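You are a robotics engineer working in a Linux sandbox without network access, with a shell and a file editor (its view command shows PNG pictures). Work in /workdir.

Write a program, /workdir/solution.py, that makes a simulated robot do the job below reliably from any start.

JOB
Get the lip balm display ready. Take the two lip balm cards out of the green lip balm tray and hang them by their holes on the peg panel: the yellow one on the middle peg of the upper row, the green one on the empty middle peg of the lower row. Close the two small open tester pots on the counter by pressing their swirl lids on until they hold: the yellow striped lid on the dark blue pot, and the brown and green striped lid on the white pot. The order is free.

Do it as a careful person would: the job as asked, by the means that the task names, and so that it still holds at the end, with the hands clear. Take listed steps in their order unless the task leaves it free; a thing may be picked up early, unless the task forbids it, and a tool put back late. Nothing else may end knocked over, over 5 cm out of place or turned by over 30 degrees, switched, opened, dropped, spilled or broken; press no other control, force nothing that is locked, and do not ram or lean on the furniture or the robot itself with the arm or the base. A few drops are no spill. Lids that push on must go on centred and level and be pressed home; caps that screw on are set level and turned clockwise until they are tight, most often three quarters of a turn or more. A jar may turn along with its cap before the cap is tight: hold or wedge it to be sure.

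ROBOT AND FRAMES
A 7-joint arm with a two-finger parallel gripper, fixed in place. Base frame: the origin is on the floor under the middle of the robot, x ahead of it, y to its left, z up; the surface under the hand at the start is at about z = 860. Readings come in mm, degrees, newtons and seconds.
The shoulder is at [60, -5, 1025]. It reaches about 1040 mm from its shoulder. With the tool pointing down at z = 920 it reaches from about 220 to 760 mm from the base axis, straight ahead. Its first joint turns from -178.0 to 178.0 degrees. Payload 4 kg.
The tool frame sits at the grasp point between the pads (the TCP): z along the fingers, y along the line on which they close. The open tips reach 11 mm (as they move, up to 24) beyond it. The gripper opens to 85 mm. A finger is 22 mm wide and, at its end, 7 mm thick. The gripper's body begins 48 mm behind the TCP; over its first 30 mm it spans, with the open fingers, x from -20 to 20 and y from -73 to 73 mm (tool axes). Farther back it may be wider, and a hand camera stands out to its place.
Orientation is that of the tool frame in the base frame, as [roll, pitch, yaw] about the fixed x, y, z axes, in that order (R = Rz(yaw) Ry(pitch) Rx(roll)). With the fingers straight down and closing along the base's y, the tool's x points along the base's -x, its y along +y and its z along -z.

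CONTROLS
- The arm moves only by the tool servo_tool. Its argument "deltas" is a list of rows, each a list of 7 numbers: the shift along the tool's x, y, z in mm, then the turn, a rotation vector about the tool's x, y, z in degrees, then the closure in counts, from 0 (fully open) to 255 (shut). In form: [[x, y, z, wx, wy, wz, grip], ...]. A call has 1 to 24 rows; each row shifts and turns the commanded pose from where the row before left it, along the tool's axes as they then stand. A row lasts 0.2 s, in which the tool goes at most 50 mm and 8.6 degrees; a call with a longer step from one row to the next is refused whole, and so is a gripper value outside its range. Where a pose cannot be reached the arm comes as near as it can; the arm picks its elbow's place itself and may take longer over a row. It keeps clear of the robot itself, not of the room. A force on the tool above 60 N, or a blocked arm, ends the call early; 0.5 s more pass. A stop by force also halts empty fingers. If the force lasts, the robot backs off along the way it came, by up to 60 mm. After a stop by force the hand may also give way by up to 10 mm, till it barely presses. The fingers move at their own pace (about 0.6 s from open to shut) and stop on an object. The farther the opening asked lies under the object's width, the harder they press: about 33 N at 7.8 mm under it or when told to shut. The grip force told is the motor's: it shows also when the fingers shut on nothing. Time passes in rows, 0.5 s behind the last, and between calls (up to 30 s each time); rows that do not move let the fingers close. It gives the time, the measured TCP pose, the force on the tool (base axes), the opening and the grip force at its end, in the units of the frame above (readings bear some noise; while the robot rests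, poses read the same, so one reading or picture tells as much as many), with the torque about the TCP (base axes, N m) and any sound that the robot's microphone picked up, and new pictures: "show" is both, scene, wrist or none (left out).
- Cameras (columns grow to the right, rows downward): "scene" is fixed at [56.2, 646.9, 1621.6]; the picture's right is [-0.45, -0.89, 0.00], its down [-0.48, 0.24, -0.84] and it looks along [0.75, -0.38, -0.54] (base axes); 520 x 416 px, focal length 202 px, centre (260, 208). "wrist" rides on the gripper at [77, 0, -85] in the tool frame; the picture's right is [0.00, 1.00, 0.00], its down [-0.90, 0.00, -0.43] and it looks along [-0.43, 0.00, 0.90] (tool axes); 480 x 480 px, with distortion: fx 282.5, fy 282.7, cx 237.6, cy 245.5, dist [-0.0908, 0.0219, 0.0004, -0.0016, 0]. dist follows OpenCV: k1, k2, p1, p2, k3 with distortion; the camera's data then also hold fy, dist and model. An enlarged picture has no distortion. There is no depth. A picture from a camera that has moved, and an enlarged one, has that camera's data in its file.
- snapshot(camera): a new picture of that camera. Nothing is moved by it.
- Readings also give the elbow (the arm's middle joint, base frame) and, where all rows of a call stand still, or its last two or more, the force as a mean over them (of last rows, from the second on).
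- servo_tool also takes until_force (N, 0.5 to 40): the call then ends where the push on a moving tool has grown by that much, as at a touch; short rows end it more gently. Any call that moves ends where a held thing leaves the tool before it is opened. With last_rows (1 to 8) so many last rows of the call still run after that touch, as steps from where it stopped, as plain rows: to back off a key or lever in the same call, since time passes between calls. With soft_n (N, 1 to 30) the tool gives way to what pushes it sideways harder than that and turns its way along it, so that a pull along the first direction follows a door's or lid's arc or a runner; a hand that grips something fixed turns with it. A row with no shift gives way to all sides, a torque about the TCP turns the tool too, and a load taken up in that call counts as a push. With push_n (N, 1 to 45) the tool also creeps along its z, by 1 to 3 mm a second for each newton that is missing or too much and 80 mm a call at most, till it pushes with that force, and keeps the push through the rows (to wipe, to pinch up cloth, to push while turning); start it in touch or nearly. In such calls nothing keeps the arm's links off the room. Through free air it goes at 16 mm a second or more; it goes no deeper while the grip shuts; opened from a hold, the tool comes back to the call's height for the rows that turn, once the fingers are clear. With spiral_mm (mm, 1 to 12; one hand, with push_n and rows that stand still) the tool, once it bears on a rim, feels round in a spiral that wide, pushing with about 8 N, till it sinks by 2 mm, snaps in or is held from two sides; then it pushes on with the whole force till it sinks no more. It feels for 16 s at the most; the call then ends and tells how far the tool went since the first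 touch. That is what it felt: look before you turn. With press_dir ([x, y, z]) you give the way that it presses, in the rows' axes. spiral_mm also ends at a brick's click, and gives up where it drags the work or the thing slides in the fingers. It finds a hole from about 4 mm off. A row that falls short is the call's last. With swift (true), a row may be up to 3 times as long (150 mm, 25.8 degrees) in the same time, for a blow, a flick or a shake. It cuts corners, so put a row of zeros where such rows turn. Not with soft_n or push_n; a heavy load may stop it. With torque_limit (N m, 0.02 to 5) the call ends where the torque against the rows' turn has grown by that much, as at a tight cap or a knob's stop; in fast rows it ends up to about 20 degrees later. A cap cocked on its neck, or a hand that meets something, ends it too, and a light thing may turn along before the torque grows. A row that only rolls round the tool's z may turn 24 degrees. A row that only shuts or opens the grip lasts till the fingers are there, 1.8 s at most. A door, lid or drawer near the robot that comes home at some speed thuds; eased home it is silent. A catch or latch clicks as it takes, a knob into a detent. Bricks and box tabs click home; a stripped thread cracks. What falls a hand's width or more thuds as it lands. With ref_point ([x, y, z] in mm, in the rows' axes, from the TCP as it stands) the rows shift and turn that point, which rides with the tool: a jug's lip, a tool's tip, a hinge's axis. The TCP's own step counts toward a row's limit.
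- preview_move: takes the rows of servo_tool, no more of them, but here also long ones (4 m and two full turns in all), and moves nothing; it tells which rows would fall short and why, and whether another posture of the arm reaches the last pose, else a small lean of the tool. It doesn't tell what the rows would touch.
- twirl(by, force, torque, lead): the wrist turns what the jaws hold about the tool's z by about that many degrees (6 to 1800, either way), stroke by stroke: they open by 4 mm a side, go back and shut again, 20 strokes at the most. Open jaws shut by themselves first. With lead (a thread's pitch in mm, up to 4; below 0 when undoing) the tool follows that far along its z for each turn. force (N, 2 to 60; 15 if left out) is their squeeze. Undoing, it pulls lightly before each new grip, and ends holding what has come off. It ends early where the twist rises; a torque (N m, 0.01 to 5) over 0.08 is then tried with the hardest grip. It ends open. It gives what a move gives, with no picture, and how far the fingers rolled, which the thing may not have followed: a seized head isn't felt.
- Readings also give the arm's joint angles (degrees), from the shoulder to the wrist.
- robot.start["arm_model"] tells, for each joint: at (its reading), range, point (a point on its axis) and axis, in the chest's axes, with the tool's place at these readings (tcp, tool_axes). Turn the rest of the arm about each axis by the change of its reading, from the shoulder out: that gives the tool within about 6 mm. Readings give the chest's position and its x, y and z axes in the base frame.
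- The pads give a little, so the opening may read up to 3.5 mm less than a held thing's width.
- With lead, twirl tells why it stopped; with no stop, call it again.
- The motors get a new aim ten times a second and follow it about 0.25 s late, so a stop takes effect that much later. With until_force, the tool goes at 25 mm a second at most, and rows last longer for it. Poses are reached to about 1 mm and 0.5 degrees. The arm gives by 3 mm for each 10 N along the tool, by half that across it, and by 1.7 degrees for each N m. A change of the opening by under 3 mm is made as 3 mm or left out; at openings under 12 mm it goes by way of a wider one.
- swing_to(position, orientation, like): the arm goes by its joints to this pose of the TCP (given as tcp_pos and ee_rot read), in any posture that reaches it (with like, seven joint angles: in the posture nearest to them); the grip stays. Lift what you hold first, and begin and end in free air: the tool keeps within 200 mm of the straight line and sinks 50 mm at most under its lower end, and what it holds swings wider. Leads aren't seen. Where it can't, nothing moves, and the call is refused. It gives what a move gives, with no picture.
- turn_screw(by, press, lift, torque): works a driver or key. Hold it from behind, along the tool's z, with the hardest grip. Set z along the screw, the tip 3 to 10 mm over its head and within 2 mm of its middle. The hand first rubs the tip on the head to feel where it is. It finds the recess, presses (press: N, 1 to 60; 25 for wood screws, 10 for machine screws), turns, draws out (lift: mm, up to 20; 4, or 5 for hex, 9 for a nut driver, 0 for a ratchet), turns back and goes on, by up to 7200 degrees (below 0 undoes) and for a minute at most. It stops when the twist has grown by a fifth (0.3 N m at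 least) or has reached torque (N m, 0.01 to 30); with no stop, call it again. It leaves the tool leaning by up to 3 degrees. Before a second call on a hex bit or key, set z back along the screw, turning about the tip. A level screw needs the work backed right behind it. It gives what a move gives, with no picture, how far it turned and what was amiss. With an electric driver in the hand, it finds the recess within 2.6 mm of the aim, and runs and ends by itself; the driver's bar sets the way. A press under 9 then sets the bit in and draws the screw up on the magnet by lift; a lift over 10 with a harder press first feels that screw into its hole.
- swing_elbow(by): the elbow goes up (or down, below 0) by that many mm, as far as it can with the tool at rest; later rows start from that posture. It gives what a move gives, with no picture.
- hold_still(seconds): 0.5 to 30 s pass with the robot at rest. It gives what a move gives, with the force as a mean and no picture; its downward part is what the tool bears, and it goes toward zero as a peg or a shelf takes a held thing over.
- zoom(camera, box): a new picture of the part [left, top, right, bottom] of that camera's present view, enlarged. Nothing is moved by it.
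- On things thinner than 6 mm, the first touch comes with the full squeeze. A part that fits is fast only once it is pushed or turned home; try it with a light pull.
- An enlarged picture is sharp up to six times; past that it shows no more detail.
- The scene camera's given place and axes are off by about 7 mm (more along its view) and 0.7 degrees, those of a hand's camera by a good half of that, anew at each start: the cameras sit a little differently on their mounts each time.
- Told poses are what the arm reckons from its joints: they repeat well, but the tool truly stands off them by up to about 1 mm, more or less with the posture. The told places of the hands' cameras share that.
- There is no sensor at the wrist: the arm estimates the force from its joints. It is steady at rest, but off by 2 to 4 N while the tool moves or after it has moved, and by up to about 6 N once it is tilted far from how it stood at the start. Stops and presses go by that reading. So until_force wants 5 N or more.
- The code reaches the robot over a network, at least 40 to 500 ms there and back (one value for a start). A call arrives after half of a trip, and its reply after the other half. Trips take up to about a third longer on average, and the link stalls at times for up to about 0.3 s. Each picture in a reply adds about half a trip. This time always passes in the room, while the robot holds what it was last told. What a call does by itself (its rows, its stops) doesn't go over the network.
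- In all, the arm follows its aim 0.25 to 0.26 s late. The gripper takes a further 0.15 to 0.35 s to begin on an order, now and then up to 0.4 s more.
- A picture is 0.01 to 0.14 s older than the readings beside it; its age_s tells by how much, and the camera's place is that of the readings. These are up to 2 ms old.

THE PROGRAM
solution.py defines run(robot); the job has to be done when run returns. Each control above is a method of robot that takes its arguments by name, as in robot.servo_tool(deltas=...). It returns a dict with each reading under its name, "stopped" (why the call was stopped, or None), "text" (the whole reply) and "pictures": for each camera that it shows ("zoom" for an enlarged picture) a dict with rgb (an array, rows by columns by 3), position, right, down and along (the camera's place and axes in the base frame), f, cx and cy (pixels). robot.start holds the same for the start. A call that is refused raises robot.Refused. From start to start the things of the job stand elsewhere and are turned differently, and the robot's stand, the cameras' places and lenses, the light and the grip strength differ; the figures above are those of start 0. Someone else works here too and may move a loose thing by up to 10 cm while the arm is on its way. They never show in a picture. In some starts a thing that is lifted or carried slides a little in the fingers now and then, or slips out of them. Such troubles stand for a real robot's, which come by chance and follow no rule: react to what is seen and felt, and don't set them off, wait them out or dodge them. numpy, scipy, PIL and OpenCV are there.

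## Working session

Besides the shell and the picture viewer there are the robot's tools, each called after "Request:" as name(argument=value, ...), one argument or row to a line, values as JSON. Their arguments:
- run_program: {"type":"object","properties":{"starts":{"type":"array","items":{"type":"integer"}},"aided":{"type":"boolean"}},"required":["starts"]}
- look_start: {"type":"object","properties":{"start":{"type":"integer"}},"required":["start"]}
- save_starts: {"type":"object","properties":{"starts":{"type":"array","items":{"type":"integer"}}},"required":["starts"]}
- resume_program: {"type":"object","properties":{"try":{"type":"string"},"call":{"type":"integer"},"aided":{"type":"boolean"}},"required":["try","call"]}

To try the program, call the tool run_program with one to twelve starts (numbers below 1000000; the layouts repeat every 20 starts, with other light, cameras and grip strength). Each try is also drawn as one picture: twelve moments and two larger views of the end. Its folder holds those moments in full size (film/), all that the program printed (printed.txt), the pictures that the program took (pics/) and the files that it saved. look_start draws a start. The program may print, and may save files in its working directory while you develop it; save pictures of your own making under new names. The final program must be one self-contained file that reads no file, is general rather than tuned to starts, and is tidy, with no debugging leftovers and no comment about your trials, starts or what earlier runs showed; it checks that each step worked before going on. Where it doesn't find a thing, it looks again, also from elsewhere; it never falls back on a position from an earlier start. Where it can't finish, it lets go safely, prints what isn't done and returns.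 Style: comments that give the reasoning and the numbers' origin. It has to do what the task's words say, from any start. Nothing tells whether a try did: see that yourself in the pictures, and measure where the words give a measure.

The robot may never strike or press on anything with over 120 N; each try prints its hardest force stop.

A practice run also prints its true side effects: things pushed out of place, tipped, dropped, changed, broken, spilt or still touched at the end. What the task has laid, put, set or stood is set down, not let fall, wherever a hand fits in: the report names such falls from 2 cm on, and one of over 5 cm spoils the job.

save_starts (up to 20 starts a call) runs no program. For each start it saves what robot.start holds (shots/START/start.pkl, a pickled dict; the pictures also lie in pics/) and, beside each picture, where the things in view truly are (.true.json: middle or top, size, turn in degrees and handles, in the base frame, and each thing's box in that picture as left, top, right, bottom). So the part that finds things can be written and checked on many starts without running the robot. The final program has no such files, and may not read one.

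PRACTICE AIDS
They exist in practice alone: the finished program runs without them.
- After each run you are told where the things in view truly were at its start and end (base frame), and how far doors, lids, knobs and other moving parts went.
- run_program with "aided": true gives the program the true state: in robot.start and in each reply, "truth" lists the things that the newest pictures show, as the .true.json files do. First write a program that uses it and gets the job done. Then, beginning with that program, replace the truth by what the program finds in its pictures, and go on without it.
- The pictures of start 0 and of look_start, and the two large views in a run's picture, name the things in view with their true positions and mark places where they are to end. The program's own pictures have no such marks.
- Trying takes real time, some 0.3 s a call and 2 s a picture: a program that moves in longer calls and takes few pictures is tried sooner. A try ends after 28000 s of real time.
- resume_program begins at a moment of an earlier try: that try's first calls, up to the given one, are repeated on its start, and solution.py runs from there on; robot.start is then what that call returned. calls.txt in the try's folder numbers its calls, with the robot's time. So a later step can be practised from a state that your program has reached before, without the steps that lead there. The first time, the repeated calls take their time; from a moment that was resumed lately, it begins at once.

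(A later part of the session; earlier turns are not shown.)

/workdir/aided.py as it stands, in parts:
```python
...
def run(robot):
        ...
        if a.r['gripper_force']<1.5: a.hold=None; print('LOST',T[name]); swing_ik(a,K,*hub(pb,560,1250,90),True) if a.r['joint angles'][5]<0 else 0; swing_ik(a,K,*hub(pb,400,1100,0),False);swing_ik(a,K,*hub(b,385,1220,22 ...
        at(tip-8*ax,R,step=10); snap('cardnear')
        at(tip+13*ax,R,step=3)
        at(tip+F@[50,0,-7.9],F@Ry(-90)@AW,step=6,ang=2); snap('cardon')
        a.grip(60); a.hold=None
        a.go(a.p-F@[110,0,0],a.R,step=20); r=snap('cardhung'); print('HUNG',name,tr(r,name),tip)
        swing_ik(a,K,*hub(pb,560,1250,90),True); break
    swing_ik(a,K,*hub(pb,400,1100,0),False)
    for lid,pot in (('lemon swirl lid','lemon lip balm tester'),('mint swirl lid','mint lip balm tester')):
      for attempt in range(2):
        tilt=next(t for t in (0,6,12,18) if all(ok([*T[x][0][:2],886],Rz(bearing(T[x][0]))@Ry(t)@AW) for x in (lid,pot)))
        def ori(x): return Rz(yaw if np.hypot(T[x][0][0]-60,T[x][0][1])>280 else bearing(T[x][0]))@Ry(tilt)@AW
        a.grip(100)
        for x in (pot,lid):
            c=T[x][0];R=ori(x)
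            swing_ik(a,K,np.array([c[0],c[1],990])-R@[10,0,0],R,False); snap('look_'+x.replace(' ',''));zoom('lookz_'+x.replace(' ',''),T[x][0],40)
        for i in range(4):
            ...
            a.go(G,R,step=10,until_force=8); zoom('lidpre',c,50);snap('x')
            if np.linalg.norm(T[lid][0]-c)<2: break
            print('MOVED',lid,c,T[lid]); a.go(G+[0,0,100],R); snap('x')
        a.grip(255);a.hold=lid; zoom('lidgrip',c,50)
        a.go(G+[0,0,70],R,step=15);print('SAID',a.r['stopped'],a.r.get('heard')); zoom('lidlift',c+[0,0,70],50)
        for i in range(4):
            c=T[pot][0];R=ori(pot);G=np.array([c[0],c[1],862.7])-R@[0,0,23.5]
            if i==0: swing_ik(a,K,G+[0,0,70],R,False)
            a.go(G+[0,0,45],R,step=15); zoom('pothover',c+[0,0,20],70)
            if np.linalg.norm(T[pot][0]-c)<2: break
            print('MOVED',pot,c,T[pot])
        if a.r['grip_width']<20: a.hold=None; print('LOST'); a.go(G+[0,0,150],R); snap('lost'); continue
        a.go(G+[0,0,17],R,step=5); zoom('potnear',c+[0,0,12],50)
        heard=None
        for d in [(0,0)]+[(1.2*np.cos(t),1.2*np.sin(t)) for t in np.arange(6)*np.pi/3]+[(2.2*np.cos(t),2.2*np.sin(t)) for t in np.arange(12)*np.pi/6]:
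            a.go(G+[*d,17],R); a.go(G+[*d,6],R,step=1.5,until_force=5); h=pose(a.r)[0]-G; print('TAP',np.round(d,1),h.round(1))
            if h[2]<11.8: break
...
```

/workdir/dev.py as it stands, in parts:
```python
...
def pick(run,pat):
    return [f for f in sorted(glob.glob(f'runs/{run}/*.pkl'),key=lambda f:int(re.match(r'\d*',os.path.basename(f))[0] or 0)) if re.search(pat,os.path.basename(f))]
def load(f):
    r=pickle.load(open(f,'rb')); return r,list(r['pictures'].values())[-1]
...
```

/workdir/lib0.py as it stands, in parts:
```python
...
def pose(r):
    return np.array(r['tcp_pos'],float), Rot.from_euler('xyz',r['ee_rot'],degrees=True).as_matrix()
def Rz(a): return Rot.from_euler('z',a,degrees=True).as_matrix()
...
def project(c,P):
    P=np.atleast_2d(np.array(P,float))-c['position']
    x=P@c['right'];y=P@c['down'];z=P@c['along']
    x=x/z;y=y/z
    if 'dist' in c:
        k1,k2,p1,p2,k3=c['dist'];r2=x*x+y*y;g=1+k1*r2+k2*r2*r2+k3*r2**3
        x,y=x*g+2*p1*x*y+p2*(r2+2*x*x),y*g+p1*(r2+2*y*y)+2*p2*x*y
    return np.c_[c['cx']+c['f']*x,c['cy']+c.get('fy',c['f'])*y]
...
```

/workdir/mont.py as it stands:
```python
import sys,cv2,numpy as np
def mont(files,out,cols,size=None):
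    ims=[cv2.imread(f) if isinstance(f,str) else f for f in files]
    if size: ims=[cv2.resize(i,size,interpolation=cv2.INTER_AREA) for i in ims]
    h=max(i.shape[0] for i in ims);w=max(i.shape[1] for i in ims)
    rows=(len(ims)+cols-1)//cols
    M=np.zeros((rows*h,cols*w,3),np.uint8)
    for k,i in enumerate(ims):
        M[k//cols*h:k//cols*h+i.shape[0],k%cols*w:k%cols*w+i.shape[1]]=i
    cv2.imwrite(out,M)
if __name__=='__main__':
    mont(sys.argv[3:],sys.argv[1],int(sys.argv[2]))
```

```bash
cd /workdir; python3 - <<'E'
from dev import *
def samp(c,P,r=1):
    u,v=project(c,P)[0]
    if not(3<u<476 and 3<v<(285 if 'dist' in c else 476)): return None
    u,v=int(round(u)),int(round(v)); return c['rgb'][v-r:v+r+1,u-r:u+r+1].reshape(-1,3).mean(0)
runs=sorted(glob.glob('runs/020_*'))+['runs/015_start%d'%i for i in (1,2,8,18)]
f=lambda a:'-' if a is None else '%3d,%3d,%3d'%tuple(a)
print('run counter(survey) counter(lidlook) | yellow green brown | header')
for run in runs:
    run=run[5:];o={}
    for fn in pick(run,'survey')+pick(run,'cardlook')[:1]:
        r,c=load(fn)
        for t in r['truth']:
            C=np.array(t.get('centre',[0,0,0]));R=Rz(t.get('yaw',0)+90)
            if C[2]>1000: continue
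            C=np.r_[C[:2],864]
            for nm,key,d in (('lemon lip balm','y',[0,33,0]),('mint lip balm','g',[0,33,0]),('lip balm tray','b',[0,-100,0]),('mint swirl lid','c',[0,40,0]),('lemon lip balm','yb',[-56,33,0]),('mint lip balm','gb',[-56,33,0]),('returns bin','bin',[0,0,0])):
                if t['name']==nm:
                    s=samp(c,C+R@d)
                    if s is not None: o.setdefault(key,s)
    r,c=load(pick(run,'lookz_.*lid')[0]); o['c2']=np.median(c['rgb'][:60].reshape(-1,3),0)
    r,c=load(pick(run,'fingers')[0]); o['h']=np.median(c['rgb'][15:22,150:300].reshape(-1,3),0);o['board']=np.median(c['rgb'][300:380,120:200].reshape(-1,3),0)
    print(run[4:].ljust(8),' '.join(k+':'+f(o.get(k)) for k in ('c','c2','y','yb','g','gb','b','bin','h','board')))
E
```

```text
run counter(survey) counter(lidlook) | yellow green brown | header
start20  c:- c2:170,143,118 y:163,126, 48 yb: 26, 23, 34 g: 39, 82, 51 gb:184,157,130 b:165,113, 69 bin:204,145, 42 h: 51,108, 44 board:170,140,112
start24  c:- c2:184,175,157 y:154,133, 44 yb: 71, 65, 51 g: 36, 88, 59 gb:156,154,132 b:158,119, 79 bin:- h: 63,140, 67 board:183,170,146
start25  c:- c2:159,159,146 y:142,129, 50 yb: 27, 27, 39 g: 37, 93, 65 gb:179,181,164 b:152,122, 85 bin:- h: 45,113, 54 board:141,137,120
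start27  c:- c2:164,161,152 y:140,124, 46 yb: 41, 40, 40 g: 37, 90, 64 gb:167,166,152 b:148,115, 82 bin:- h: 50,121, 59 board:155,148,133
start29  c:- c2:155,141,116 y:178,149, 61 yb:153,146,142 g: 81,111, 87 gb:235,224,204 b:170,124, 78 bin:221,171, 66 h: 47,106, 45 board:153,136,109
start3   c:- c2:211,196,164 y:181,152, 52 yb: 28, 26, 37 g: 47,108, 67 gb:201,186,153 b:190,143, 90 bin:- h: 65,143, 62 board:191,173,139
start30  c:- c2:186,179,164 y:187,165, 67 yb:133,136,146 g: 86,132,110 gb:254,254,253 b:189,147,102 bin:233,190, 81 h: 55,128, 61 board:173,162,143
start31  c:- c2:188,185,164 y:174,156, 64 yb: 34, 36, 52 g: 44,104, 71 gb:198,197,174 b:175,140, 95 bin:- h: 68,160, 76 board:204,196,168
start32  c:- c2:144,143,134 y:149,136, 66 yb:133,141,151 g: 52, 90, 74 gb:177,177,170 b:136,104, 72 bin:172,145, 58 h: 47,109, 54 board:143,137,122
start6   c:- c2:195,180,159 y:167,141, 73 yb: 88, 71, 63 g: 58,107, 75 gb:188,169,145 b:189,142, 94 bin:- h: 62,134, 63 board:186,169,144
start1   c:- c2:173,160,141 y:183,154, 59 yb:116,115,124 g: 71,114, 89 gb:249,236,222 b:185,136, 91 bin:238,189, 88 h: 54,119, 55 board:172,154,130
start2   c:- c2:181,183,172 y:135,123, 50 yb: 26, 28, 42 g: 32, 88, 63 gb:156,156,143 b:149,122, 84 bin:- h: 50,126, 62 board:152,150,135
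start8   c:- c2:151,158,149 y:144,135, 60 yb: 33, 39, 56 g: 40, 95, 72 gb:170,179,169 b:151,127, 91 bin:- h: 52,124, 64 board:151,154,139
start18  c:- c2:152,150,142 y:116,102, 59 yb: 23, 25, 43 g: 40, 84, 59 gb:160,159,148 b:137,107, 76 bin:- h: 54,124, 63 board:153,147,131
```

```bash
cd /workdir; python3 - <<'E'
from dev import *
from mont import mont
ims=[]
for run in ('020_start31','020_start25'):
    vs=[load(f) for f in pick(run,'survey')[:3]]
    im=np.max([c['rgb'] for r,c in vs],0); r,c=vs[1]; p,R=pose(r['arm'])
    print(R.T@(c['position']-p),R.T@c['along'],c['f'],c['cx'],c['cy'],r['arm']['grip_width'])
    for s,(x0,x1) in ((-1,(60,180)),(1,(300,420))):
        crop=cv2.resize(im[280:400,x0:x1,::-1],None,fx=4,fy=4,interpolation=cv2.INTER_CUBIC)
        crop=(255*(crop/255.)**.6).astype(np.uint8)
        pts=np.array([[11,49.5,-26],[11,49.5,11],[11,42.5,11],[-11,42.5,11],[-11,42.5,-26.5]])*[1,s,1]
        uv=(project(c,pts@R.T+p)-[x0,280]+.5)*4
        cv2.polylines(crop,[uv.round().astype(np.int32)],False,(0,0,255),1)
        ims.append(crop)
mont(ims,'v/a.png',4,(400,400))
E
```

```text
[ 75.78   0.22 -84.32] [-0.43 -0.    0.9 ] 282.5 237.6 245.5 85.0
[ 75.76  -0.2  -84.62] [-0.43  0.    0.9 ] 282.5 237.6 245.5 85.3
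```

View /workdir/v/a.png

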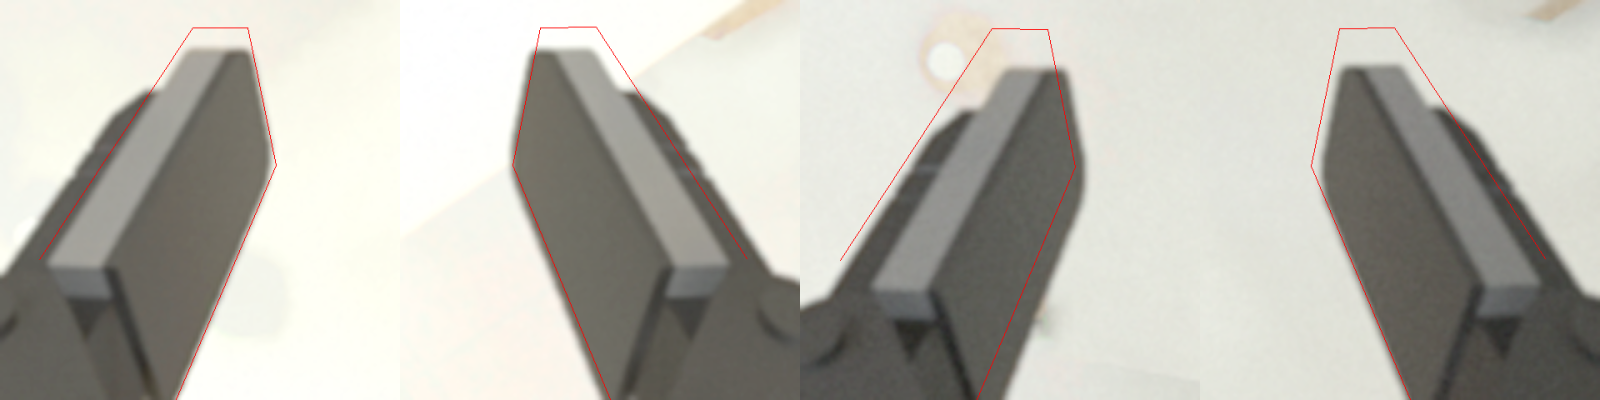

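```bash
mkdir -p /workdir/src; cd /workdir; cat > src/a_head.py <<'E'
import warnings
from collections import namedtuple

import cv2
import numpy as np
from scipy import ndimage
from scipy.optimize import least_squares
from scipy.spatial.transform import Rotation

COUNTER = 860.0
UP = np.array([0.0, 0.0, 1.0])


# ---------------------------------------------------------------- geometry

def turn(axis, degrees):
    return Rotation.from_euler(axis, degrees, degrees=True).as_matrix()


def heading(vector):
    return float(np.degrees(np.arctan2(vector[1], vector[0])))


def length(vector):
    return float(np.linalg.norm(vector))


def wrap(degrees):
    return (degrees + 180.0) % 360.0 - 180.0


class Pose(namedtuple("Pose", "p R")):
    """A frame: its origin p and its axes, the columns of R."""

    def at(self, points):
        """Points given in this frame, in the frame around it."""
        return np.asarray(points, float) @ self.R.T + self.p

    def __mul__(self, inner):
        return Pose(self.at(inner.p), self.R @ inner.R)

    def inverse(self):
        return Pose(-self.R.T @ self.p, self.R.T)

    def shifted(self, offset):
        return Pose(self.p + offset, self.R)

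    def changed(self, step):
        """Shifted by step[:3] and turned by step[3:], both in its own axes."""
        spin = Rotation.from_rotvec(step[3:], degrees=True).as_matrix()
        return Pose(self.at(step[:3]), self.R @ spin)

    def step_to(self, other):
        spin = Rotation.from_matrix(self.R.T @ other.R).as_rotvec(degrees=True)
        return np.r_[self.R.T @ (other.p - self.p), spin]


def upright(point, yaw=0.0):
    return Pose(np.array(point, float), turn("z", yaw))


def hand_axes(yaw, pitch=0.0):
    """Fingers down with the camera towards yaw, then raised that way by pitch."""
    return turn("z", yaw) @ turn("y", -pitch) @ np.diag([1.0, -1.0, -1.0])


def tool_pose(reply):
    axes = Rotation.from_euler("xyz", reply["ee_rot"], degrees=True).as_matrix()
    return Pose(np.array(reply["tcp_pos"], float), axes)

E
cat > src/b_view.py <<'E'

# ---------------------------------------------------------------- pictures

class View:
    """A wrist picture with its camera. Colours are relative to the counter's."""

    def __init__(self, picture, mount, mount_error=np.zeros(3), white=200.0):
        self.rgb = (picture["rgb"] / white).astype(np.float32)
        axes = np.column_stack([picture["right"], picture["down"], picture["along"]])
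        told = Pose(np.array(picture["position"], float), axes)
        self.tool = told * mount.inverse()
        self.camera = Pose(told.at(mount_error), axes)
        self.focal = np.array([picture["f"], picture.get("fy", picture["f"])])
        self.centre = np.array([picture["cx"], picture["cy"]])
        self.dist = np.array(picture.get("dist", np.zeros(5)), float)

    def local(self, points):
        return (np.asarray(points, float) - self.camera.p) @ self.camera.R

    def pixels(self, points):
        local = self.local(points)
        depth = np.maximum(local[..., 2], 1.0)
        # Far outside the picture the lens polynomial means nothing.
        x, y = np.clip(local[..., 0] / depth, -2, 2), np.clip(local[..., 1] / depth, -2, 2)
        k1, k2, p1, p2, k3 = self.dist
        r2 = x * x + y * y
        gain = 1 + r2 * (k1 + r2 * (k2 + r2 * k3))
        bent = np.stack([x * gain + 2 * p1 * x * y + p2 * (r2 + 2 * x * x),
                         y * gain + 2 * p2 * x * y + p1 * (r2 + 2 * y * y)], -1)
        return bent * self.focal + self.centre

    def rays(self, pixels):
        matrix = np.array([[self.focal[0], 0, self.centre[0]],
                           [0, self.focal[1], self.centre[1]], [0, 0, 1]])
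        flat = cv2.undistortPoints(np.array(pixels, float).reshape(-1, 1, 2), matrix, self.dist)
        return np.c_[flat[:, 0], np.ones(len(flat))] @ self.camera.R.T

    def shows(self, points, fingers=True):
        """Which points lie in the picture and, if asked, above the finger tips."""
        local, pixels = self.local(points), self.pixels(points)
        inside = np.all((pixels > 2) & (pixels < np.array(self.rgb.shape[1::-1]) - 3), -1)
        # The finger tips begin 0.1 focal lengths under the picture's middle.
        return inside & (local[..., 2] > 1) & ((local[..., 1] < 0.1 * local[..., 2]) | (not fingers))

    def colours(self, points):
        return sample(self.rgb, self.pixels(points))


def sample(image, pixels):
    maps = pixels.reshape(-1, pixels.shape[-2], 2).astype(np.float32)
    values = cv2.remap(image, maps, None, cv2.INTER_LINEAR, borderMode=cv2.BORDER_REPLICATE)
    return values.reshape(pixels.shape[:-1] + image.shape[2:])


# An outline is an array of points on a thing's edges, each with a second point
# 1 mm farther along the edge.

def line(start, end, spacing=4.0):
    start, end = np.array(start, float), np.array(end, float)
    size = length(end - start)
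    points = np.linspace(start, end, max(2, int(size / spacing) + 1))
    return np.stack([points, points + (end - start) / size], 1)


def arc(centre, radius, first=0, last=360, spacing=10):
    angles = np.radians(np.arange(first + spacing / 2, last, spacing))
    out = np.c_[np.cos(angles), np.sin(angles), 0 * angles]
    points = centre + radius * out
    return np.stack([points, points + np.cross(UP, out)], 1)


def mirrored(*parts):
    """The outlines together with their mirror images in the plane y = 0."""
    half = np.concatenate(parts)
    return np.concatenate([half, half * [1, -1, 1]])


def across(view, edges):
    """Where edges lie in a picture, their normals there, and pixels per mm."""
    pixels = view.pixels(edges)
    along = pixels[:, 1] - pixels[:, 0]
    along /= np.linalg.norm(along, axis=1, keepdims=True) + 1e-9
    scale = view.focal[0] / np.maximum(view.local(edges[:, 0])[:, 2], 1.0)
    return pixels[:, 0], along[:, ::-1] * [1, -1], scale


def contrast(view, pixels, normals, scale):
    """The colour step across edges, averaged over about 1 mm along them."""
    along = normals[..., ::-1] * [1, -1] * np.maximum(0.4 * scale, 1.0)[..., None]
    gap = normals * np.maximum(0.12 * scale, 1.0)[..., None]
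    step = sum(sample(view.rgb, pixels + k * along + gap) - sample(view.rgb, pixels + k * along - gap)
               for k in (-1, 0, 1))
    return np.linalg.norm(step, axis=-1) / 3


def slide_outline(views, outline, pose, offsets, clear=0.1, fingers=True):
    """The offset, among those given, at which an outline lies on most contrast."""
    edges = pose.at(outline)
    score = np.zeros(len(offsets))
    for view in views:
        shown = edges[view.shows(edges[:, 0], fingers)]
        if len(shown):
            _, normals, scale = across(view, shown)
            steps = contrast(view, view.pixels(shown[:, 0] + offsets[:, None]), normals, scale)
            score += np.tanh(steps / clear).sum(1)
    return pose.shifted(offsets[np.argmax(score)])


def grid(*axes):
    """All combinations of the given x, y and z values."""
    return np.stack(np.meshgrid(*axes, indexing="ij"), -1).reshape(-1, len(axes)).astype(float)


def span(reach, spacing):
    count = int(round(reach / spacing))
    return np.arange(-count, count + 1) * spacing


def fit_outline(views, outline, pose, spread, reaches, clear=0.1, fingers=True):
    """Move an outline onto the edges nearby, searching less far each time.

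    spread tells how far the pose may be off in each of its six freedoms (0 holds
    one fixed), clear the contrast of a good edge. Returns the pose and the share
    of the outline in view that ends on an edge.
    """
    spread = np.array(spread, float)
    free, step, support = spread > 0, np.zeros(6), 0.0
    for reach in reaches:
        found = []
        for view in views:
            edges = pose.changed(step).at(outline)
            shown = view.shows(edges[:, 0], fingers)
            if shown.sum() < 4:
                continue
            pixels, normals, scale = across(view, edges[shown])
            reach_px = np.maximum(reach * scale, 2.0)
            shifts = np.linspace(-1, 1, 41)[:, None] * reach_px
            steps = contrast(view, pixels + shifts[..., None] * normals, normals, scale)
            best = np.argmax(steps * (1 - 0.5 * (shifts / reach_px) ** 2), 0)
            peak = steps[best, np.arange(len(best))]
            # The middle of the peak's upper part is steadier than its top.
            near = np.abs(np.arange(41)[:, None] - best) <= 10
            mass = np.maximum(steps - 0.6 * peak, 0) * near + 1e-9
            shift = (mass * shifts).sum(0) / mass.sum(0)
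            found.append((view, outline[shown, 0], pixels + shift[:, None] * normals,
                          normals / reach_px[:, None], np.minimum(peak / clear, 1.0)))
        if not found:
            return pose, 0.0
        weights = np.concatenate([item[-1] for item in found])

        def misses(step):
            moved = pose.changed(step)
            return np.concatenate([((view.pixels(moved.at(points)) - hits) * normals).sum(1)
                                   for view, points, hits, normals, _ in found])

        for _ in range(4):
            miss = misses(step)
            slopes = np.column_stack([(misses(step + 0.01 * unit) - miss) / 0.01 for unit in np.eye(6)[free]])
            trust = weights / (0.25 ** 2 + miss ** 2)
            normal = slopes.T @ (slopes * trust[:, None]) + np.diag(spread[free] ** -2)
            step[free] -= np.linalg.solve(normal, slopes.T @ (trust * miss) + step[free] / spread[free] ** 2)
        support = float(np.mean((np.abs(misses(step)) < 0.35) & (weights > 0.5)))
    return pose.changed(step), support


# The open fingers as the wrist camera sees them: the end of each pad with its
# rounded corner, and its lower edge (tool axes).
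FINGERS = mirrored(line([9.5, 43.5, 9.5], [9.5, 48.0, 9.5], 0.5),
                   line([7.0, 42.5, 11.0], [-5.0, 42.5, 11.0], 1.5),
                   line([-11.0, 42.5, 2.0], [-11.0, 42.5, -14.0], 2.0))


def find_mount_error(pictures, mount):
    """How far the camera sits from its told place, seen from the open fingers.

    The fingers are the same in all pictures, so keeping each pixel's brightest
    value leaves them dark on a light ground.
    """
    view = View(dict(pictures[0], rgb=np.max([p["rgb"] for p in pictures], 0)), mount)
    offsets = grid(span(9, 0.5), span(9, 0.5), span(9, 1.0)) @ view.camera.R.T
    pose = slide_outline([view], FINGERS, view.tool, offsets[:32000], 0.5, False)
    pose, support = fit_outline([view], FINGERS, pose, [3, 3, 3, 0, 0, 0.5], (1.5, 1.0, 0.8), 0.15, False)
    return (view.tool.p - pose.p) @ view.camera.R, support

E
cat > t_common.py <<'E'
import glob,pickle,os,re
for f in sorted(glob.glob('src/[a-f]_*.py')): exec(compile(open(f).read(),f,'exec'))
np.set_printoptions(precision=2,suppress=True,linewidth=200)
from mont import mont
def pick(run,pat):
    return [f for f in sorted(glob.glob(f'runs/{run}/*.pkl'),key=lambda f:int(re.match(r'\d*',os.path.basename(f))[0] or 0)) if re.search(pat,os.path.basename(f))]
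def load(f):
    r=pickle.load(open(f,'rb')); return r,list(r['pictures'].values())[-1]
RUNS=[os.path.basename(r) for r in sorted(glob.glob('runs/020_*'))]+['015_start%d'%i for i in (1,2,8,18)]
def mount_of(run):
    st=pickle.load(open('shots/%d/start.pkl'%(int(run.split('start')[1])%20),'rb')); c=st['pictures']['wrist']
    return tool_pose(st).inverse()*Pose(np.array(c['position']),np.column_stack([c['right'],c['down'],c['along']]))
def truth(r,name,low=True):
    return [t for t in r['truth'] if t['name']==name and (t.get('centre',t.get('top'))[2]<1000 or not low)]
def draw(v,*pts,gain=200,size=None):
    im=np.clip(v.rgb*gain,0,255).astype(np.uint8)[:,:,::-1].copy(); k=1
    if size: k=size/im.shape[0]; im=cv2.resize(im,None,fx=k,fy=k,interpolation=cv2.INTER_CUBIC if k>1 else cv2.INTER_AREA)
    for P,col in zip(pts,((0,0,255),(255,0,0),(0,255,255),(255,0,255))):
        P=np.array(P); P=P[:,0] if P.ndim==3 else P
        for u,w in (v.pixels(P)+.5)*k-.5: cv2.circle(im,(int(round(u*4)),int(round(w*4))),5,col,-1,cv2.LINE_AA,2)
    return im
E
cat > t1.py <<'E'
exec(open('t_common.py').read())
import time
for s in (0,1,2,5):
    m=mount_of('start%d'%s); print(m.p,m.R[:,2])
for run in RUNS:
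    m=mount_of(run); pics=[load(f)[1] for f in pick(run,'survey')[:3]]; t=time.time()
    e,s=find_mount_error(pics,m); print(run,e,round(s,2),round(time.time()-t,2),[find_mount_error([p],m)[0] for p in pics[1:2]+[load(pick(run,'fingers')[0])[1]]])
E
python3 t1.py
```

```text
[ 75.9   0.1 -84.3] [-0.43 -0.    0.9 ]
[ 75.85   0.2  -84.63] [-0.43 -0.    0.9 ]
[ 75.85   0.1  -84.33] [-0.43  0.    0.9 ]
[ 75.55   0.   -84.13] [-0.43 -0.    0.9 ]
020_start20 [-1.93 -2.8  -2.66] 1.0 0.28 [array([-1.93, -2.79, -2.65]), array([-2.  , -2.87, -2.84])]
020_start24 [ 1.66 -0.88 -7.53] 1.0 0.15 [array([ 1.66, -0.89, -7.49]), array([ 1.53, -0.86, -7.76])]
020_start25 [-1.33 -2.96 -2.22] 1.0 0.16 [array([-1.35, -2.98, -2.2 ]), array([-1.44, -2.93, -2.67])]
020_start27 [-1.9  -0.15 -6.37] 1.0 0.15 [array([-1.91, -0.17, -6.29]), array([-1.99, -0.03, -6.67])]
020_start29 [ 0.71 -1.9   7.67] 1.0 0.15 [array([ 0.72, -1.87,  7.63]), array([-0.13, -1.27,  6.16])]
020_start3 [-2.07  0.76 -1.37] 1.0 0.16 [array([-2.08,  0.74, -1.38]), array([-2.21,  0.81, -1.64])]
020_start30 [ 0.47 -1.14 -3.3 ] 1.0 0.15 [array([ 0.47, -1.14, -3.28]), array([ 0.4 , -1.14, -3.39])]
020_start31 [ 0.12 -0.3  -1.01] 1.0 0.16 [array([ 0.15, -0.29, -0.98]), array([ 0.07, -0.22, -1.27])]
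020_start32 [ 1.4  -1.05  6.08] 1.0 0.15 [array([ 1.43, -1.05,  6.09]), array([ 1.33, -1.07,  5.93])]
020_start6 [-0.25  2.99  1.14] 1.0 0.19 [array([-0.23,  2.98,  1.16]), array([-0.33,  3.02,  0.9 ])]
015_start1 [ 1.53 -1.24 -1.73] 1.0 0.16 [array([ 1.55, -1.22, -1.74]), array([ 1.49, -1.15, -2.02])]
015_start2 [-1.45  2.88 -1.9 ] 1.0 0.16 [array([-1.44,  2.87, -1.87]), array([-1.55,  2.88, -2.08])]
015_start8 [-1.93  1.38  1.59] 1.0 0.16 [array([-1.91,  1.33,  1.59]), array([-2.  ,  1.31,  1.33])]
015_start18 [-1.85  1.1   4.39] 1.0 0.16 [array([-1.86,  1.09,  4.4 ]), array([-1.94,  1.1 ,  4.22])]
```

```bash
cd /workdir; python3 - <<'E'
import re
s=open('src/b_view.py').read()
s=s.replace('''    maps = pixels.reshape(-1, pixels.shape[-2], 2).astype(np.float32)
    values = cv2.remap(image, maps, None, cv2.INTER_LINEAR, borderMode=cv2.BORDER_REPLICATE)
    return values.reshape(pixels.shape[:-1] + image.shape[2:])
''','''    """An image's values at any array of pixel places."""
    count = pixels.size // 2
    rows = np.resize(pixels.astype(np.float32), (count // 1024 + 1, 1024, 2))
    values = cv2.remap(image, rows, None, cv2.INTER_LINEAR, borderMode=cv2.BORDER_REPLICATE)
    return values.reshape(-1, *image.shape[2:])[:count].reshape(pixels.shape[:-1] + image.shape[2:])
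''')
s=s.replace("offsets = grid(span(9, 0.5), span(9, 0.5), span(9, 1.0)) @ view.camera.R.T","offsets = grid(span(9, 0.6), span(9, 0.6), span(15, 1.5)) @ view.camera.R.T").replace("offsets[:32000]","offsets")
open('src/b_view.py','w').write(s)
E
cat >> t_common.py <<'E'
_c={}
def cal(run):
    if run not in _c:
        m=mount_of(run); pics=[load(f)[1] for f in pick(run,'survey')[:3]]
        w=find_white(pics) if 'find_white' in globals() else 200.
        _c[run]=(m,find_mount_error(pics,m)[0],w)
    return _c[run]
def V(run,f):
    r,c=load(f); return r,View(c,*cal(run))
E
cat > t2.py <<'E'
exec(open('t_common.py').read())
Rs=np.arange(9,18,.1); Zs=np.arange(-2,16,.1)
maps={}
for run in RUNS:
  for nm,key,k in (('lemon lip balm tester','lemonlip',0),('mint lip balm tester','mintlip',-1),('lemon swirl lid','lemonsw',0),('mint swirl lid','mintsw',-1)):
    r,v=V(run,pick(run,'lookz_'+key)[0]); C=np.array(truth(r,nm)[0]['centre']); yaw=heading(v.tool.R[:,0])
    pot='tester' in nm
    ol=np.concatenate([arc([0,0,13],11.3),arc([0,0,8],16)]) if pot else arc([0,0,1.5],16)
    P=upright([C[0],C[1],860],yaw); P=slide_outline([v],ol,P,grid(span(3,.3),span(3,.3),[0]),.05,False)
    P,s=fit_outline([v],ol,P,[2,2,0,0,0,0],(1,.6),.04,False)
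    print(run[4:] if key=='lemonlip' else '',(P.R.T@(P.p-C))[:2],round(s,1),end='\n' if key=='mintsw' else ' ')
    views=[(v,0,360)]
    if pot:
        for pat in ('pothover','potnear'):
            r2,v2=V(run,pick(run,pat)[k])
            if truth(r2,nm) and length(np.array(truth(r2,nm)[0]['centre'])-C)<.5 and length(v2.tool.p[:2]-C[:2])<12: views.append((v2,-40,40))
    else:
        r2,v2=V(run,pick(run,'lidpre')[k])
        if truth(r2,nm) and length(np.array(truth(r2,nm)[0]['centre'])-C)<.5 and length(v2.tool.p[:2]-C[:2])<12: views.append((v2,-80,80))
    for j,(vv,a0,a1) in enumerate(views):
        a=np.radians(np.linspace(a0,a1,36)); M=np.zeros((len(Zs),len(Rs)))
        G=np.stack([Rs[None,:,None]*np.cos(a)+0*Zs[:,None,None],Rs[None,:,None]*np.sin(a)+0*Zs[:,None,None],Zs[:,None,None]+0*Rs[None,:,None]*a],-1)
        col=vv.colours(P.at(G)); g=np.linalg.norm(np.gradient(col,axis=1),axis=-1); g=np.tanh(g/.015).mean(-1)
        maps.setdefault((key,min(j,1)),[]).append(g)
ims=[]
for j in (0,1):
  for key in ('lemonlip','mintlip','lemonsw','mintsw'):
    M=np.mean(maps[key,j],0); im=cv2.cvtColor(cv2.resize((255*M/M.max()).astype(np.uint8)[::-1],(360,360)),cv2.COLOR_GRAY2BGR)
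    for R in range(9,18): cv2.putText(im,str(R),(int((R-9)*40),355),0,.4,(0,0,255)); cv2.line(im,(int((R-9)*40)+2,0),(int((R-9)*40)+2,360),(0,120,0),1)
    for Z in range(0,16,2): cv2.putText(im,str(Z),(0,int(360-(Z+2)*20)+4),0,.4,(0,0,255))
    ims.append(im)
mont(ims,'v/a.png',4)
E
python3 t2.py
```

```text
start20 [0.07 0.97] 0.7  [0.5  0.01] 0.7  [0.1  0.98] 0.5  [ 0.42 -0.01] 0.6
start24 [-2.13  0.97] 0.7  [-1.99  0.76] 0.7  [-2.5   0.52] 0.6  [-1.93  0.74] 0.8
start25 [ 0.2  -0.66] 0.7  [-0.01 -1.15] 0.6  [ 0.28 -0.74] 0.7  [-0.35 -0.8 ] 0.9
start27 [-3.5   0.76] 0.7  [-1.42  0.91] 0.5  [-3.27  0.71] 0.5  [-3.02  0.55] 0.8
start29 [-1.2   0.93] 0.7  [-0.21  0.89] 0.7  [-0.9  1.2] 0.4  [-0.41  0.88] 0.7
start3 [-1.29 -0.94] 0.7  [-1.58 -0.91] 0.6  [-1.22 -1.09] 0.7  [-1.89 -0.6 ] 0.9
start30 [0.05 1.11] 0.7  [0.07 0.9 ] 0.7  [-0.16  1.02] 0.6  [0.33 0.74] 0.7
start31 [-0.69 -0.11] 0.7  [-0.82 -0.38] 0.7  [-0.88  0.17] 0.7  [-0.9  -0.44] 0.8
start32 [-0.26  0.21] 0.7  [0.04 0.64] 0.6  [-0.52  0.93] 0.5  [-0.08  0.22] 0.6
start6 [0.63 0.8 ] 0.7  [1.06 0.27] 0.7  [0.89 0.73] 0.6  [ 0.88 -0.1 ] 0.8
start1 [-0.63  0.09] 0.7  [-0.88  0.19] 0.7  [-0.63  0.05] 0.6  [-0.85  0.38] 0.8
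start2 [ 0.09 -0.13] 0.6  [-0.32  0.24] 0.7  [-0.36  0.19] 0.5  [-0.1   0.46] 0.8
start8 [-1.18 -0.85] 0.7  [-1.02 -0.49] 0.7  [-0.9  -0.47] 0.6  [-2.22 -0.74] 0.8
start18 [-1.26 -0.39] 0.7  [-1.08 -0.19] 0.7  [-1.21 -0.37] 0.5  [-1.56 -0.4 ] 0.7
```

View /workdir/v/a.png

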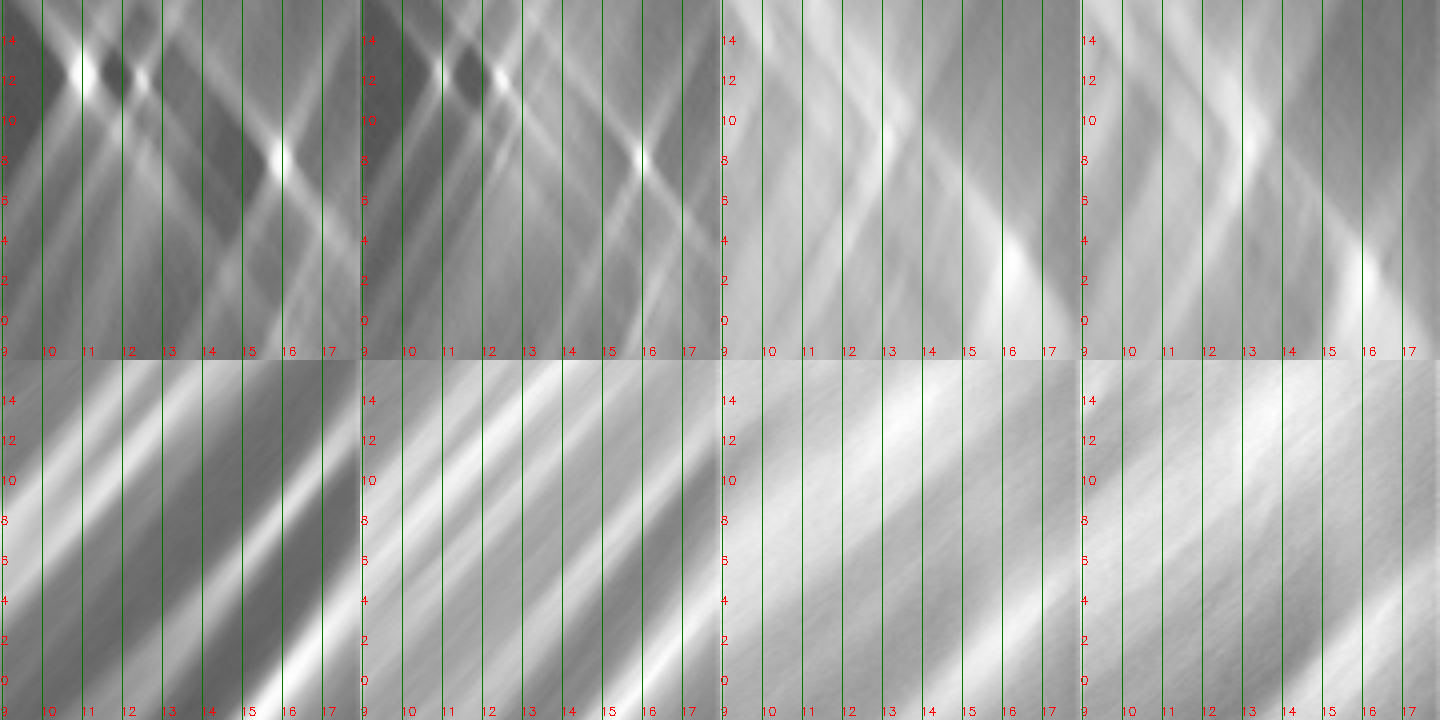

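```bash
cd /workdir; cat > t3.py <<'E'
exec(open('t_common.py').read())
LID=arc([0,0,2.3],16.1,-100,100,5)
CARD=np.concatenate([mirrored(line([-5,45,0],[58,45,0],3),line([62.5,1.5,0],[62.5,41,0],3),line([52.75,1,0],[52.75,9,0],2),line([44.45,1,0],[44.45,9,0],2),arc([48.6,9.55,0],4.15,0,180,30))])
E=[];EC=[]
for run in RUNS:
  o=run[4:].ljust(8)
  for nm,k in (('lemon swirl lid',0),('mint swirl lid',-1)):
    r,v=V(run,pick(run,'lidpre')[k])
    if not truth(r,nm) or truth(r,nm)[0]['tilt']>3: continue
    C=np.array(truth(r,nm)[0]['centre']); yaw=heading(v.tool.R[:,0])
    P=upright([C[0],C[1],860],yaw); P=slide_outline([v],LID,P,grid(span(2.5,.3),span(2.5,.3),[0]),.2,False)
    P,s=fit_outline([v],LID,P,[2,2,0,0,0,0],(1,.6),.08,False); e=(P.R.T@(P.p-C))[:2]; E.append(e); o+=f'{e} {s:.1f} '
  for nm,k in (('lemon lip balm',0),('mint lip balm',-1)):
    r,v=V(run,pick(run,'cardpre')[k])
    if not truth(r,nm) or truth(r,nm)[0]['tilt']>3: continue
    t=truth(r,nm)[0]; P0=upright([*t['centre'][:2],864],t['yaw']+90)
    P,s=fit_outline([v],CARD,P0,[3,3,3,3,3,3],(4,2,1),.1,False); e=P0.step_to(P); EC.append(e); o+=f'| {e.round(1)} {s:.1f} '
  print(o)
print(np.mean(E,0),np.std(E,0),np.mean(EC,0),np.std(EC,0))
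E
python3 t3.py
```

```text
start20 [0.01 0.33] 0.8 [-0.01 -0.42] 0.8 | [ 0.4  0.3  0.2  0.6 -0.3 -0.1] 1.0 | [ 0.4  0.3 -0.1  0.5 -0.3 -0.1] 1.0 
start24 [-1.36  0.3 ] 1.0 | [-1.4  0.8 -0.2  0.4  0.4 -0.2] 1.0 | [-0.8  0.5 -0.3  0.5  0.6 -0.2] 1.0 
start25 [ 0.73 -0.37] 1.0 [-0.44 -0.58] 0.8 | [ 0.3 -0.3 -1.  -0.5  0.1  0.1] 1.0 | [ 0.5 -0.4 -1.1 -0.1  0.3  0.2] 1.0 
start27 [-2.64  0.15] 1.0 [-2.58  0.15] 0.9 | [-2.6  0.4 -0.2  0.2  0.4 -0.2] 1.0 
start29 [-0.93  0.64] 0.9 [-0.43  0.46] 0.9 | [-0.8  0.8 -0.2  0.2 -0.1  0.5] 1.0 | [-0.1  1.2  0.1  0.2 -0.1  0.5] 1.0 
start3  [-0.9  -0.28] 1.0 [-1.5   0.47] 0.8 | [-1.3  0.2 -1.3 -0.5  0.2  0. ] 1.0 | [-1.4  0.3 -1.4 -0.4  0.4  0. ] 1.0 
start30 [-0.36  0.32] 0.9 [-0.23  0.06] 0.8 | [ 0.2  0.7 -0.5  0.5 -0.4  0.1] 1.0 | [-0.1  0.6 -0.3  0.4 -0.4  0.1] 1.0 
start31 [-0.71  0.13] 1.0 [-1.16 -0.08] 0.8 | [-0.5  0.  -0.6 -0.1  0.   0. ] 1.0 | [-0.5 -0.  -0.8  0.1  0.2  0. ] 1.0 
start32 [-0.8   0.04] 0.9 | [-0.4 -0.2 -0.5  0.3 -0.4  0.2] 1.0 | [-0.4 -0.1 -0.8  0.3 -0.3  0.3] 1.0 
start6  [0.22 0.67] 0.7 [0.   0.09] 1.0 | [ 0.8  0.4  0.3  0.  -0.3 -0. ] 1.0 | [ 1.3  0.1 -0.5  0.1 -0.3 -0.1] 1.0 
start1  [-0.37 -0.35] 0.9 [-0.86  0.05] 0.9 | [-0.8 -0.3 -0.6  0.2 -0.2 -0.2] 1.0 | [-0.6 -0.4 -0.7  0.3 -0.1 -0.1] 1.0 
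start2  [-0.61  0.08] 0.9 [-0.19  0.  ] 0.9 | [-0.2  0.2 -0.6  0.1 -0.3  0.3] 1.0 | [-0.7  0.5 -1.   0.  -0.2  0.3] 1.0 
start8  [-0.62 -0.42] 0.9 [-1.44 -0.59] 0.8 | [-0.5  0.2 -0.2 -0.   0.1  0. ] 1.0 | [-0.6 -0.2 -0.5 -0.   0.3  0. ] 1.0 
start18 [-0.46 -0.03] 0.8 [-0.53 -0.38] 0.8 | [-0.1 -0.3 -0.1 -0.1  0.3  0.1] 1.0 | [-0.4 -0.1 -0.4 -0.1  0.4  0.1] 1.0 
[-0.7   0.02] [0.75 0.35] [-0.39  0.2  -0.5   0.11  0.01  0.07] [0.76 0.4  0.42 0.28 0.3  0.18]
```

```bash
cd /workdir; cat > t4.py <<'E'
exec(open('t_common.py').read())
ims=[]
for run in ('020_start27','020_start24','020_start6'):
    pics=[load(f)[1] for f in pick(run,'survey')[:3]]; m,e,w=cal(run)
    v=View(dict(pics[0],rgb=np.max([p['rgb'] for p in pics],0)),m,e)
    im=draw(v,v.tool.at(FINGERS),size=1920); ims.append(im[1120:1560,300:700])
    for f in pick(run,'cardgrip')[:1]+pick(run,'lidgrip')[:1]:
        r,v=V(run,f); print(run,(v.tool.p-r['arm']['tcp_pos']),tool_pose(r['arm']).step_to(v.tool)[3:])
mont(ims,'v/a.png',3)
E
python3 t4.py
```

```text
020_start27 [-1.51  0.03  0.31] [0.06 0.09 0.06]
020_start27 [-1.02  0.12  0.64] [-0.    0.09  0.05]
020_start24 [ 0.12 -0.41 -0.08] [-0.13  0.04  0.  ]
020_start24 [-0.04 -0.2  -0.26] [-0.14  0.04  0.03]
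020_start6 [-0.1   0.12 -0.25] [ 0.07  0.17 -0.02]
020_start6 [0.42 0.2  0.52] [ 0.1   0.12 -0.05]
```

View /workdir/v/a.png

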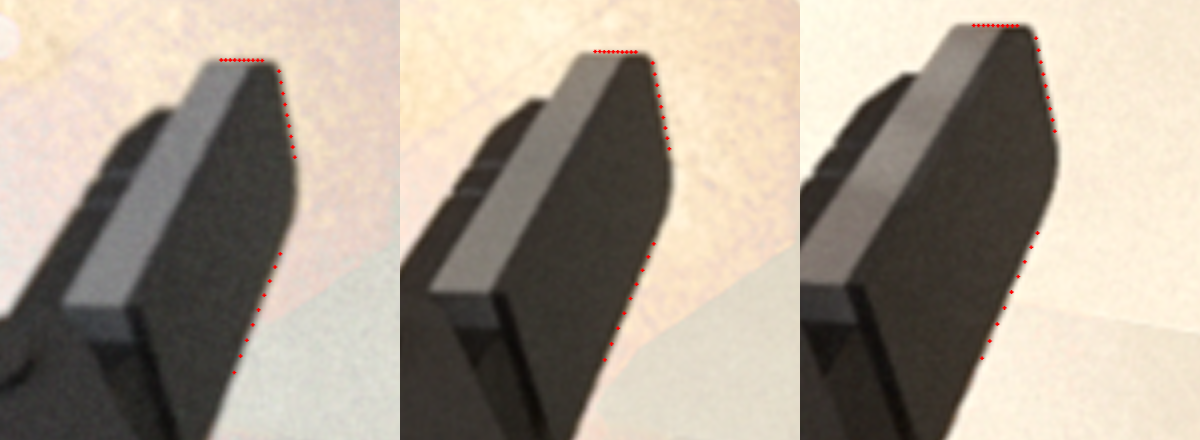

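```bash
cd /workdir; sed -i 's/line(\[9.5, 43.5, 9.5\], \[9.5, 48.0, 9.5\], 0.5)/line([10.0, 43.5, 9.5], [10.0, 48.0, 9.5], 0.5)/' src/b_view.py
python3 - <<'E'
s=open('t_common.py').read()
a=s.index('def mount_of'); b=s.index('def truth')
s=s[:a]+'''def mount_of(run):
    ms=[]
    for f in pick(run,'cardgrip|lidgrip|cardpre|lidpre|cardhover|lidhover|fingers'):
        r,c=load(f); ms.append(tool_pose(r['arm']).inverse()*Pose(np.array(c['position']),np.column_stack([c['right'],c['down'],c['along']])))
    return Pose(np.median([m.p for m in ms],0),Rotation.from_matrix([m.R for m in ms]).mean().as_matrix())
'''+s[b:]
open('t_common.py','w').write(s)
E
cat >> src/b_view.py <<'E'

def find_white(pictures):
    """The counter's colour: of all light things it is the least warm large one."""
    rgb = np.concatenate([p["rgb"][:280].reshape(-1, 3) for p in pictures]).astype(float)
    light = rgb[rgb.sum(1) > 0.75 * np.percentile(rgb.sum(1), 90)]
    coolness = light[:, 2] / light[:, 0]
    return np.median(light[coolness >= np.percentile(coolness, 75)], 0)


# Glare adds grey, so colours are told apart by differences, not by ratios.

def yellowness(rgb):
    """Counts the brown tray and the beige floor as nothing."""
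    red, green, blue = np.moveaxis(rgb, -1, 0)
    return green - blue - np.abs(red - green)


def greenness(rgb):
    return rgb[..., 1] - rgb[..., 0]


def brightness(rgb):
    return rgb.mean(-1)


def tint(rgb):
    return rgb.max(-1) - rgb.min(-1)


def plan(view, height, spacing, centre=None, reach=450):
    """A picture redrawn as a level map: its points, their colours, which are in view."""
    if centre is None:
        ray = view.rays([[view.centre[0], 0.7 * view.centre[1]]])[0]
        centre = view.camera.p + ray * (height - view.camera.p[2]) / min(ray[2], -0.3)
    steps = span(reach, spacing)
    points = grid(centre[0] + steps, centre[1] + steps, [height]).reshape(len(steps), len(steps), 3)
    return points, view.colours(points), view.shows(points)


def peaks(score, least, apart):
    """Indices of a map's local peaks, best first."""
    top = (score == ndimage.maximum_filter(score, apart)) & (score > least)
    return sorted(map(tuple, np.argwhere(top)), key=lambda index: -score[index])

E
cat > src/c_round.py <<'E'

# ---------------------------------------------------------------- lids and pots

Round = namedtuple("Round", "name is_lid hue")
YELLOW_LID = Round("yellow lid", True, yellowness)
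GREEN_LID = Round("brown and green lid", True, greenness)
BLUE_POT = Round("dark blue pot", False, None)
WHITE_POT = Round("white pot", False, None)


def spot_round_things(view):
    """For each lid and pot, the places in a wide picture that look like it, with scores."""
    spacing = 2.0
    points, rgb, shown = plan(view, COUNTER + 10, spacing)
    rgb = cv2.GaussianBlur(rgb, (0, 0), 0.6)

    def ring(radius):
        # The median round the ring ignores a neighbour or the counter's edge on one side.
        shifts = arc(np.zeros(3), radius / spacing, spacing=45)[:, 0, :2]
        return np.median([cv2.warpAffine(rgb, np.array([[1, 0, x], [0, 1, y]]), rgb.shape[:2])
                          for x, y in shifts], 0)

    core, wall, shadow, around = (ring(radius) for radius in (6, 13, 19, 29))
    body = (core + wall) / 2
    light = np.minimum(brightness(core), brightness(around))
    scores = {
        YELLOW_LID: yellowness(body) - 2 * np.abs(yellowness(around)),
        GREEN_LID: greenness(core) - 2 * np.abs(greenness(around))
        + 0.2 * np.minimum(brightness(around) - brightness(wall), 0.5),
        BLUE_POT: light - brightness(wall) - tint(core),
        WHITE_POT: np.minimum(light, brightness(wall) + 0.05) - brightness(shadow)
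        - 0.3 * (tint(wall) + tint(around)),
    }
    least = {YELLOW_LID: 0.05, GREEN_LID: 0.05, BLUE_POT: 0.12, WHITE_POT: 0.0}
    return {kind: [(float(score[index]), points[index] - 10 * UP)
                   for index in peaks(np.where(shown, score, -1), least[kind], 15)[:4]]
            for kind, score in scores.items()}

E
cat > t5.py <<'E'
exec(open('t_common.py').read())
import time
NM={YELLOW_LID:'lemon swirl lid',GREEN_LID:'mint swirl lid',BLUE_POT:'lemon lip balm tester',WHITE_POT:'mint lip balm tester'}
for run in RUNS:
    T={};C={k:[] for k in NM}; t=time.time()
    for f in pick(run,'survey')[:3]:
        r,v=V(run,f)
        for k,n in NM.items():
            if truth(r,n): T[k]=np.array(truth(r,n)[0]['centre'])
        for k,l in spot_round_things(v).items(): C[k]+=l
    o=run[4:].ljust(8)+str(cal(run)[2].astype(int))
    for k in NM:
        l=sorted(C[k],key=lambda x:-x[0]); d=[length(p[:2]-T[k][:2]) for s,p in l]
        good=[(i,l[i][0],d[i]) for i in range(len(l)) if d[i]<15]; bad=[l[i][0] for i in range(len(l)) if d[i]>=15]
        o+=' | '+('#%d %.2f d%.0f'%good[0] if good else 'NONE')+' bad %.2f'%(bad[0] if bad else 0)
    print(o)
print(time.time()-t)
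E
python3 t5.py
```

```text
start20 [223 193 166] | NONE bad 0.34 | NONE bad 0.39 | #0 0.51 d4 bad 0.32 | NONE bad 0.41
start24 [222 214 198] | NONE bad 0.35 | NONE bad 0.31 | #0 0.52 d5 bad 0.33 | NONE bad 0.45
start25 [195 198 189] | NONE bad 0.37 | NONE bad 0.39 | #0 0.41 d3 bad 0.23 | NONE bad 0.33
start27 [208 209 203] | NONE bad 0.34 | NONE bad 0.43 | #0 0.37 d2 bad 0.21 | NONE bad 0.36
start29 [212 194 167] | NONE bad 0.35 | NONE bad 0.48 | #0 0.51 d0 bad 0.27 | NONE bad 0.45
start3  [242 230 202] | NONE bad 0.35 | NONE bad 0.51 | #0 0.42 d3 bad 0.26 | NONE bad 0.36
start30 [230 224 209] | NONE bad 0.36 | NONE bad 0.35 | NONE bad 0.43 | NONE bad 0.43
start31 [243 247 234] | NONE bad 0.30 | NONE bad 0.34 | #0 0.40 d1 bad 0.18 | NONE bad 0.26
start32 [173 171 161] | NONE bad 0.39 | NONE bad 0.32 | NONE bad 0.37 | NONE bad 0.51
start6  [244 231 210] | NONE bad 0.33 | NONE bad 0.33 | #0 0.39 d3 bad 0.25 | NONE bad 0.38
start1  [237 222 202] | NONE bad 0.35 | NONE bad 0.44 | NONE bad 0.30 | NONE bad 0.36
start2  [208 212 204] | NONE bad 0.39 | NONE bad 0.30 | NONE bad 0.35 | NONE bad 0.51
start8  [188 197 189] | NONE bad 0.38 | NONE bad 0.46 | #0 0.46 d1 bad 0.25 | NONE bad 0.43
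start18 [202 202 195] | NONE bad 0.36 | NONE bad 0.45 | #0 0.58 d6 bad 0.27 | NONE bad 0.38
1.1191253662109375
```

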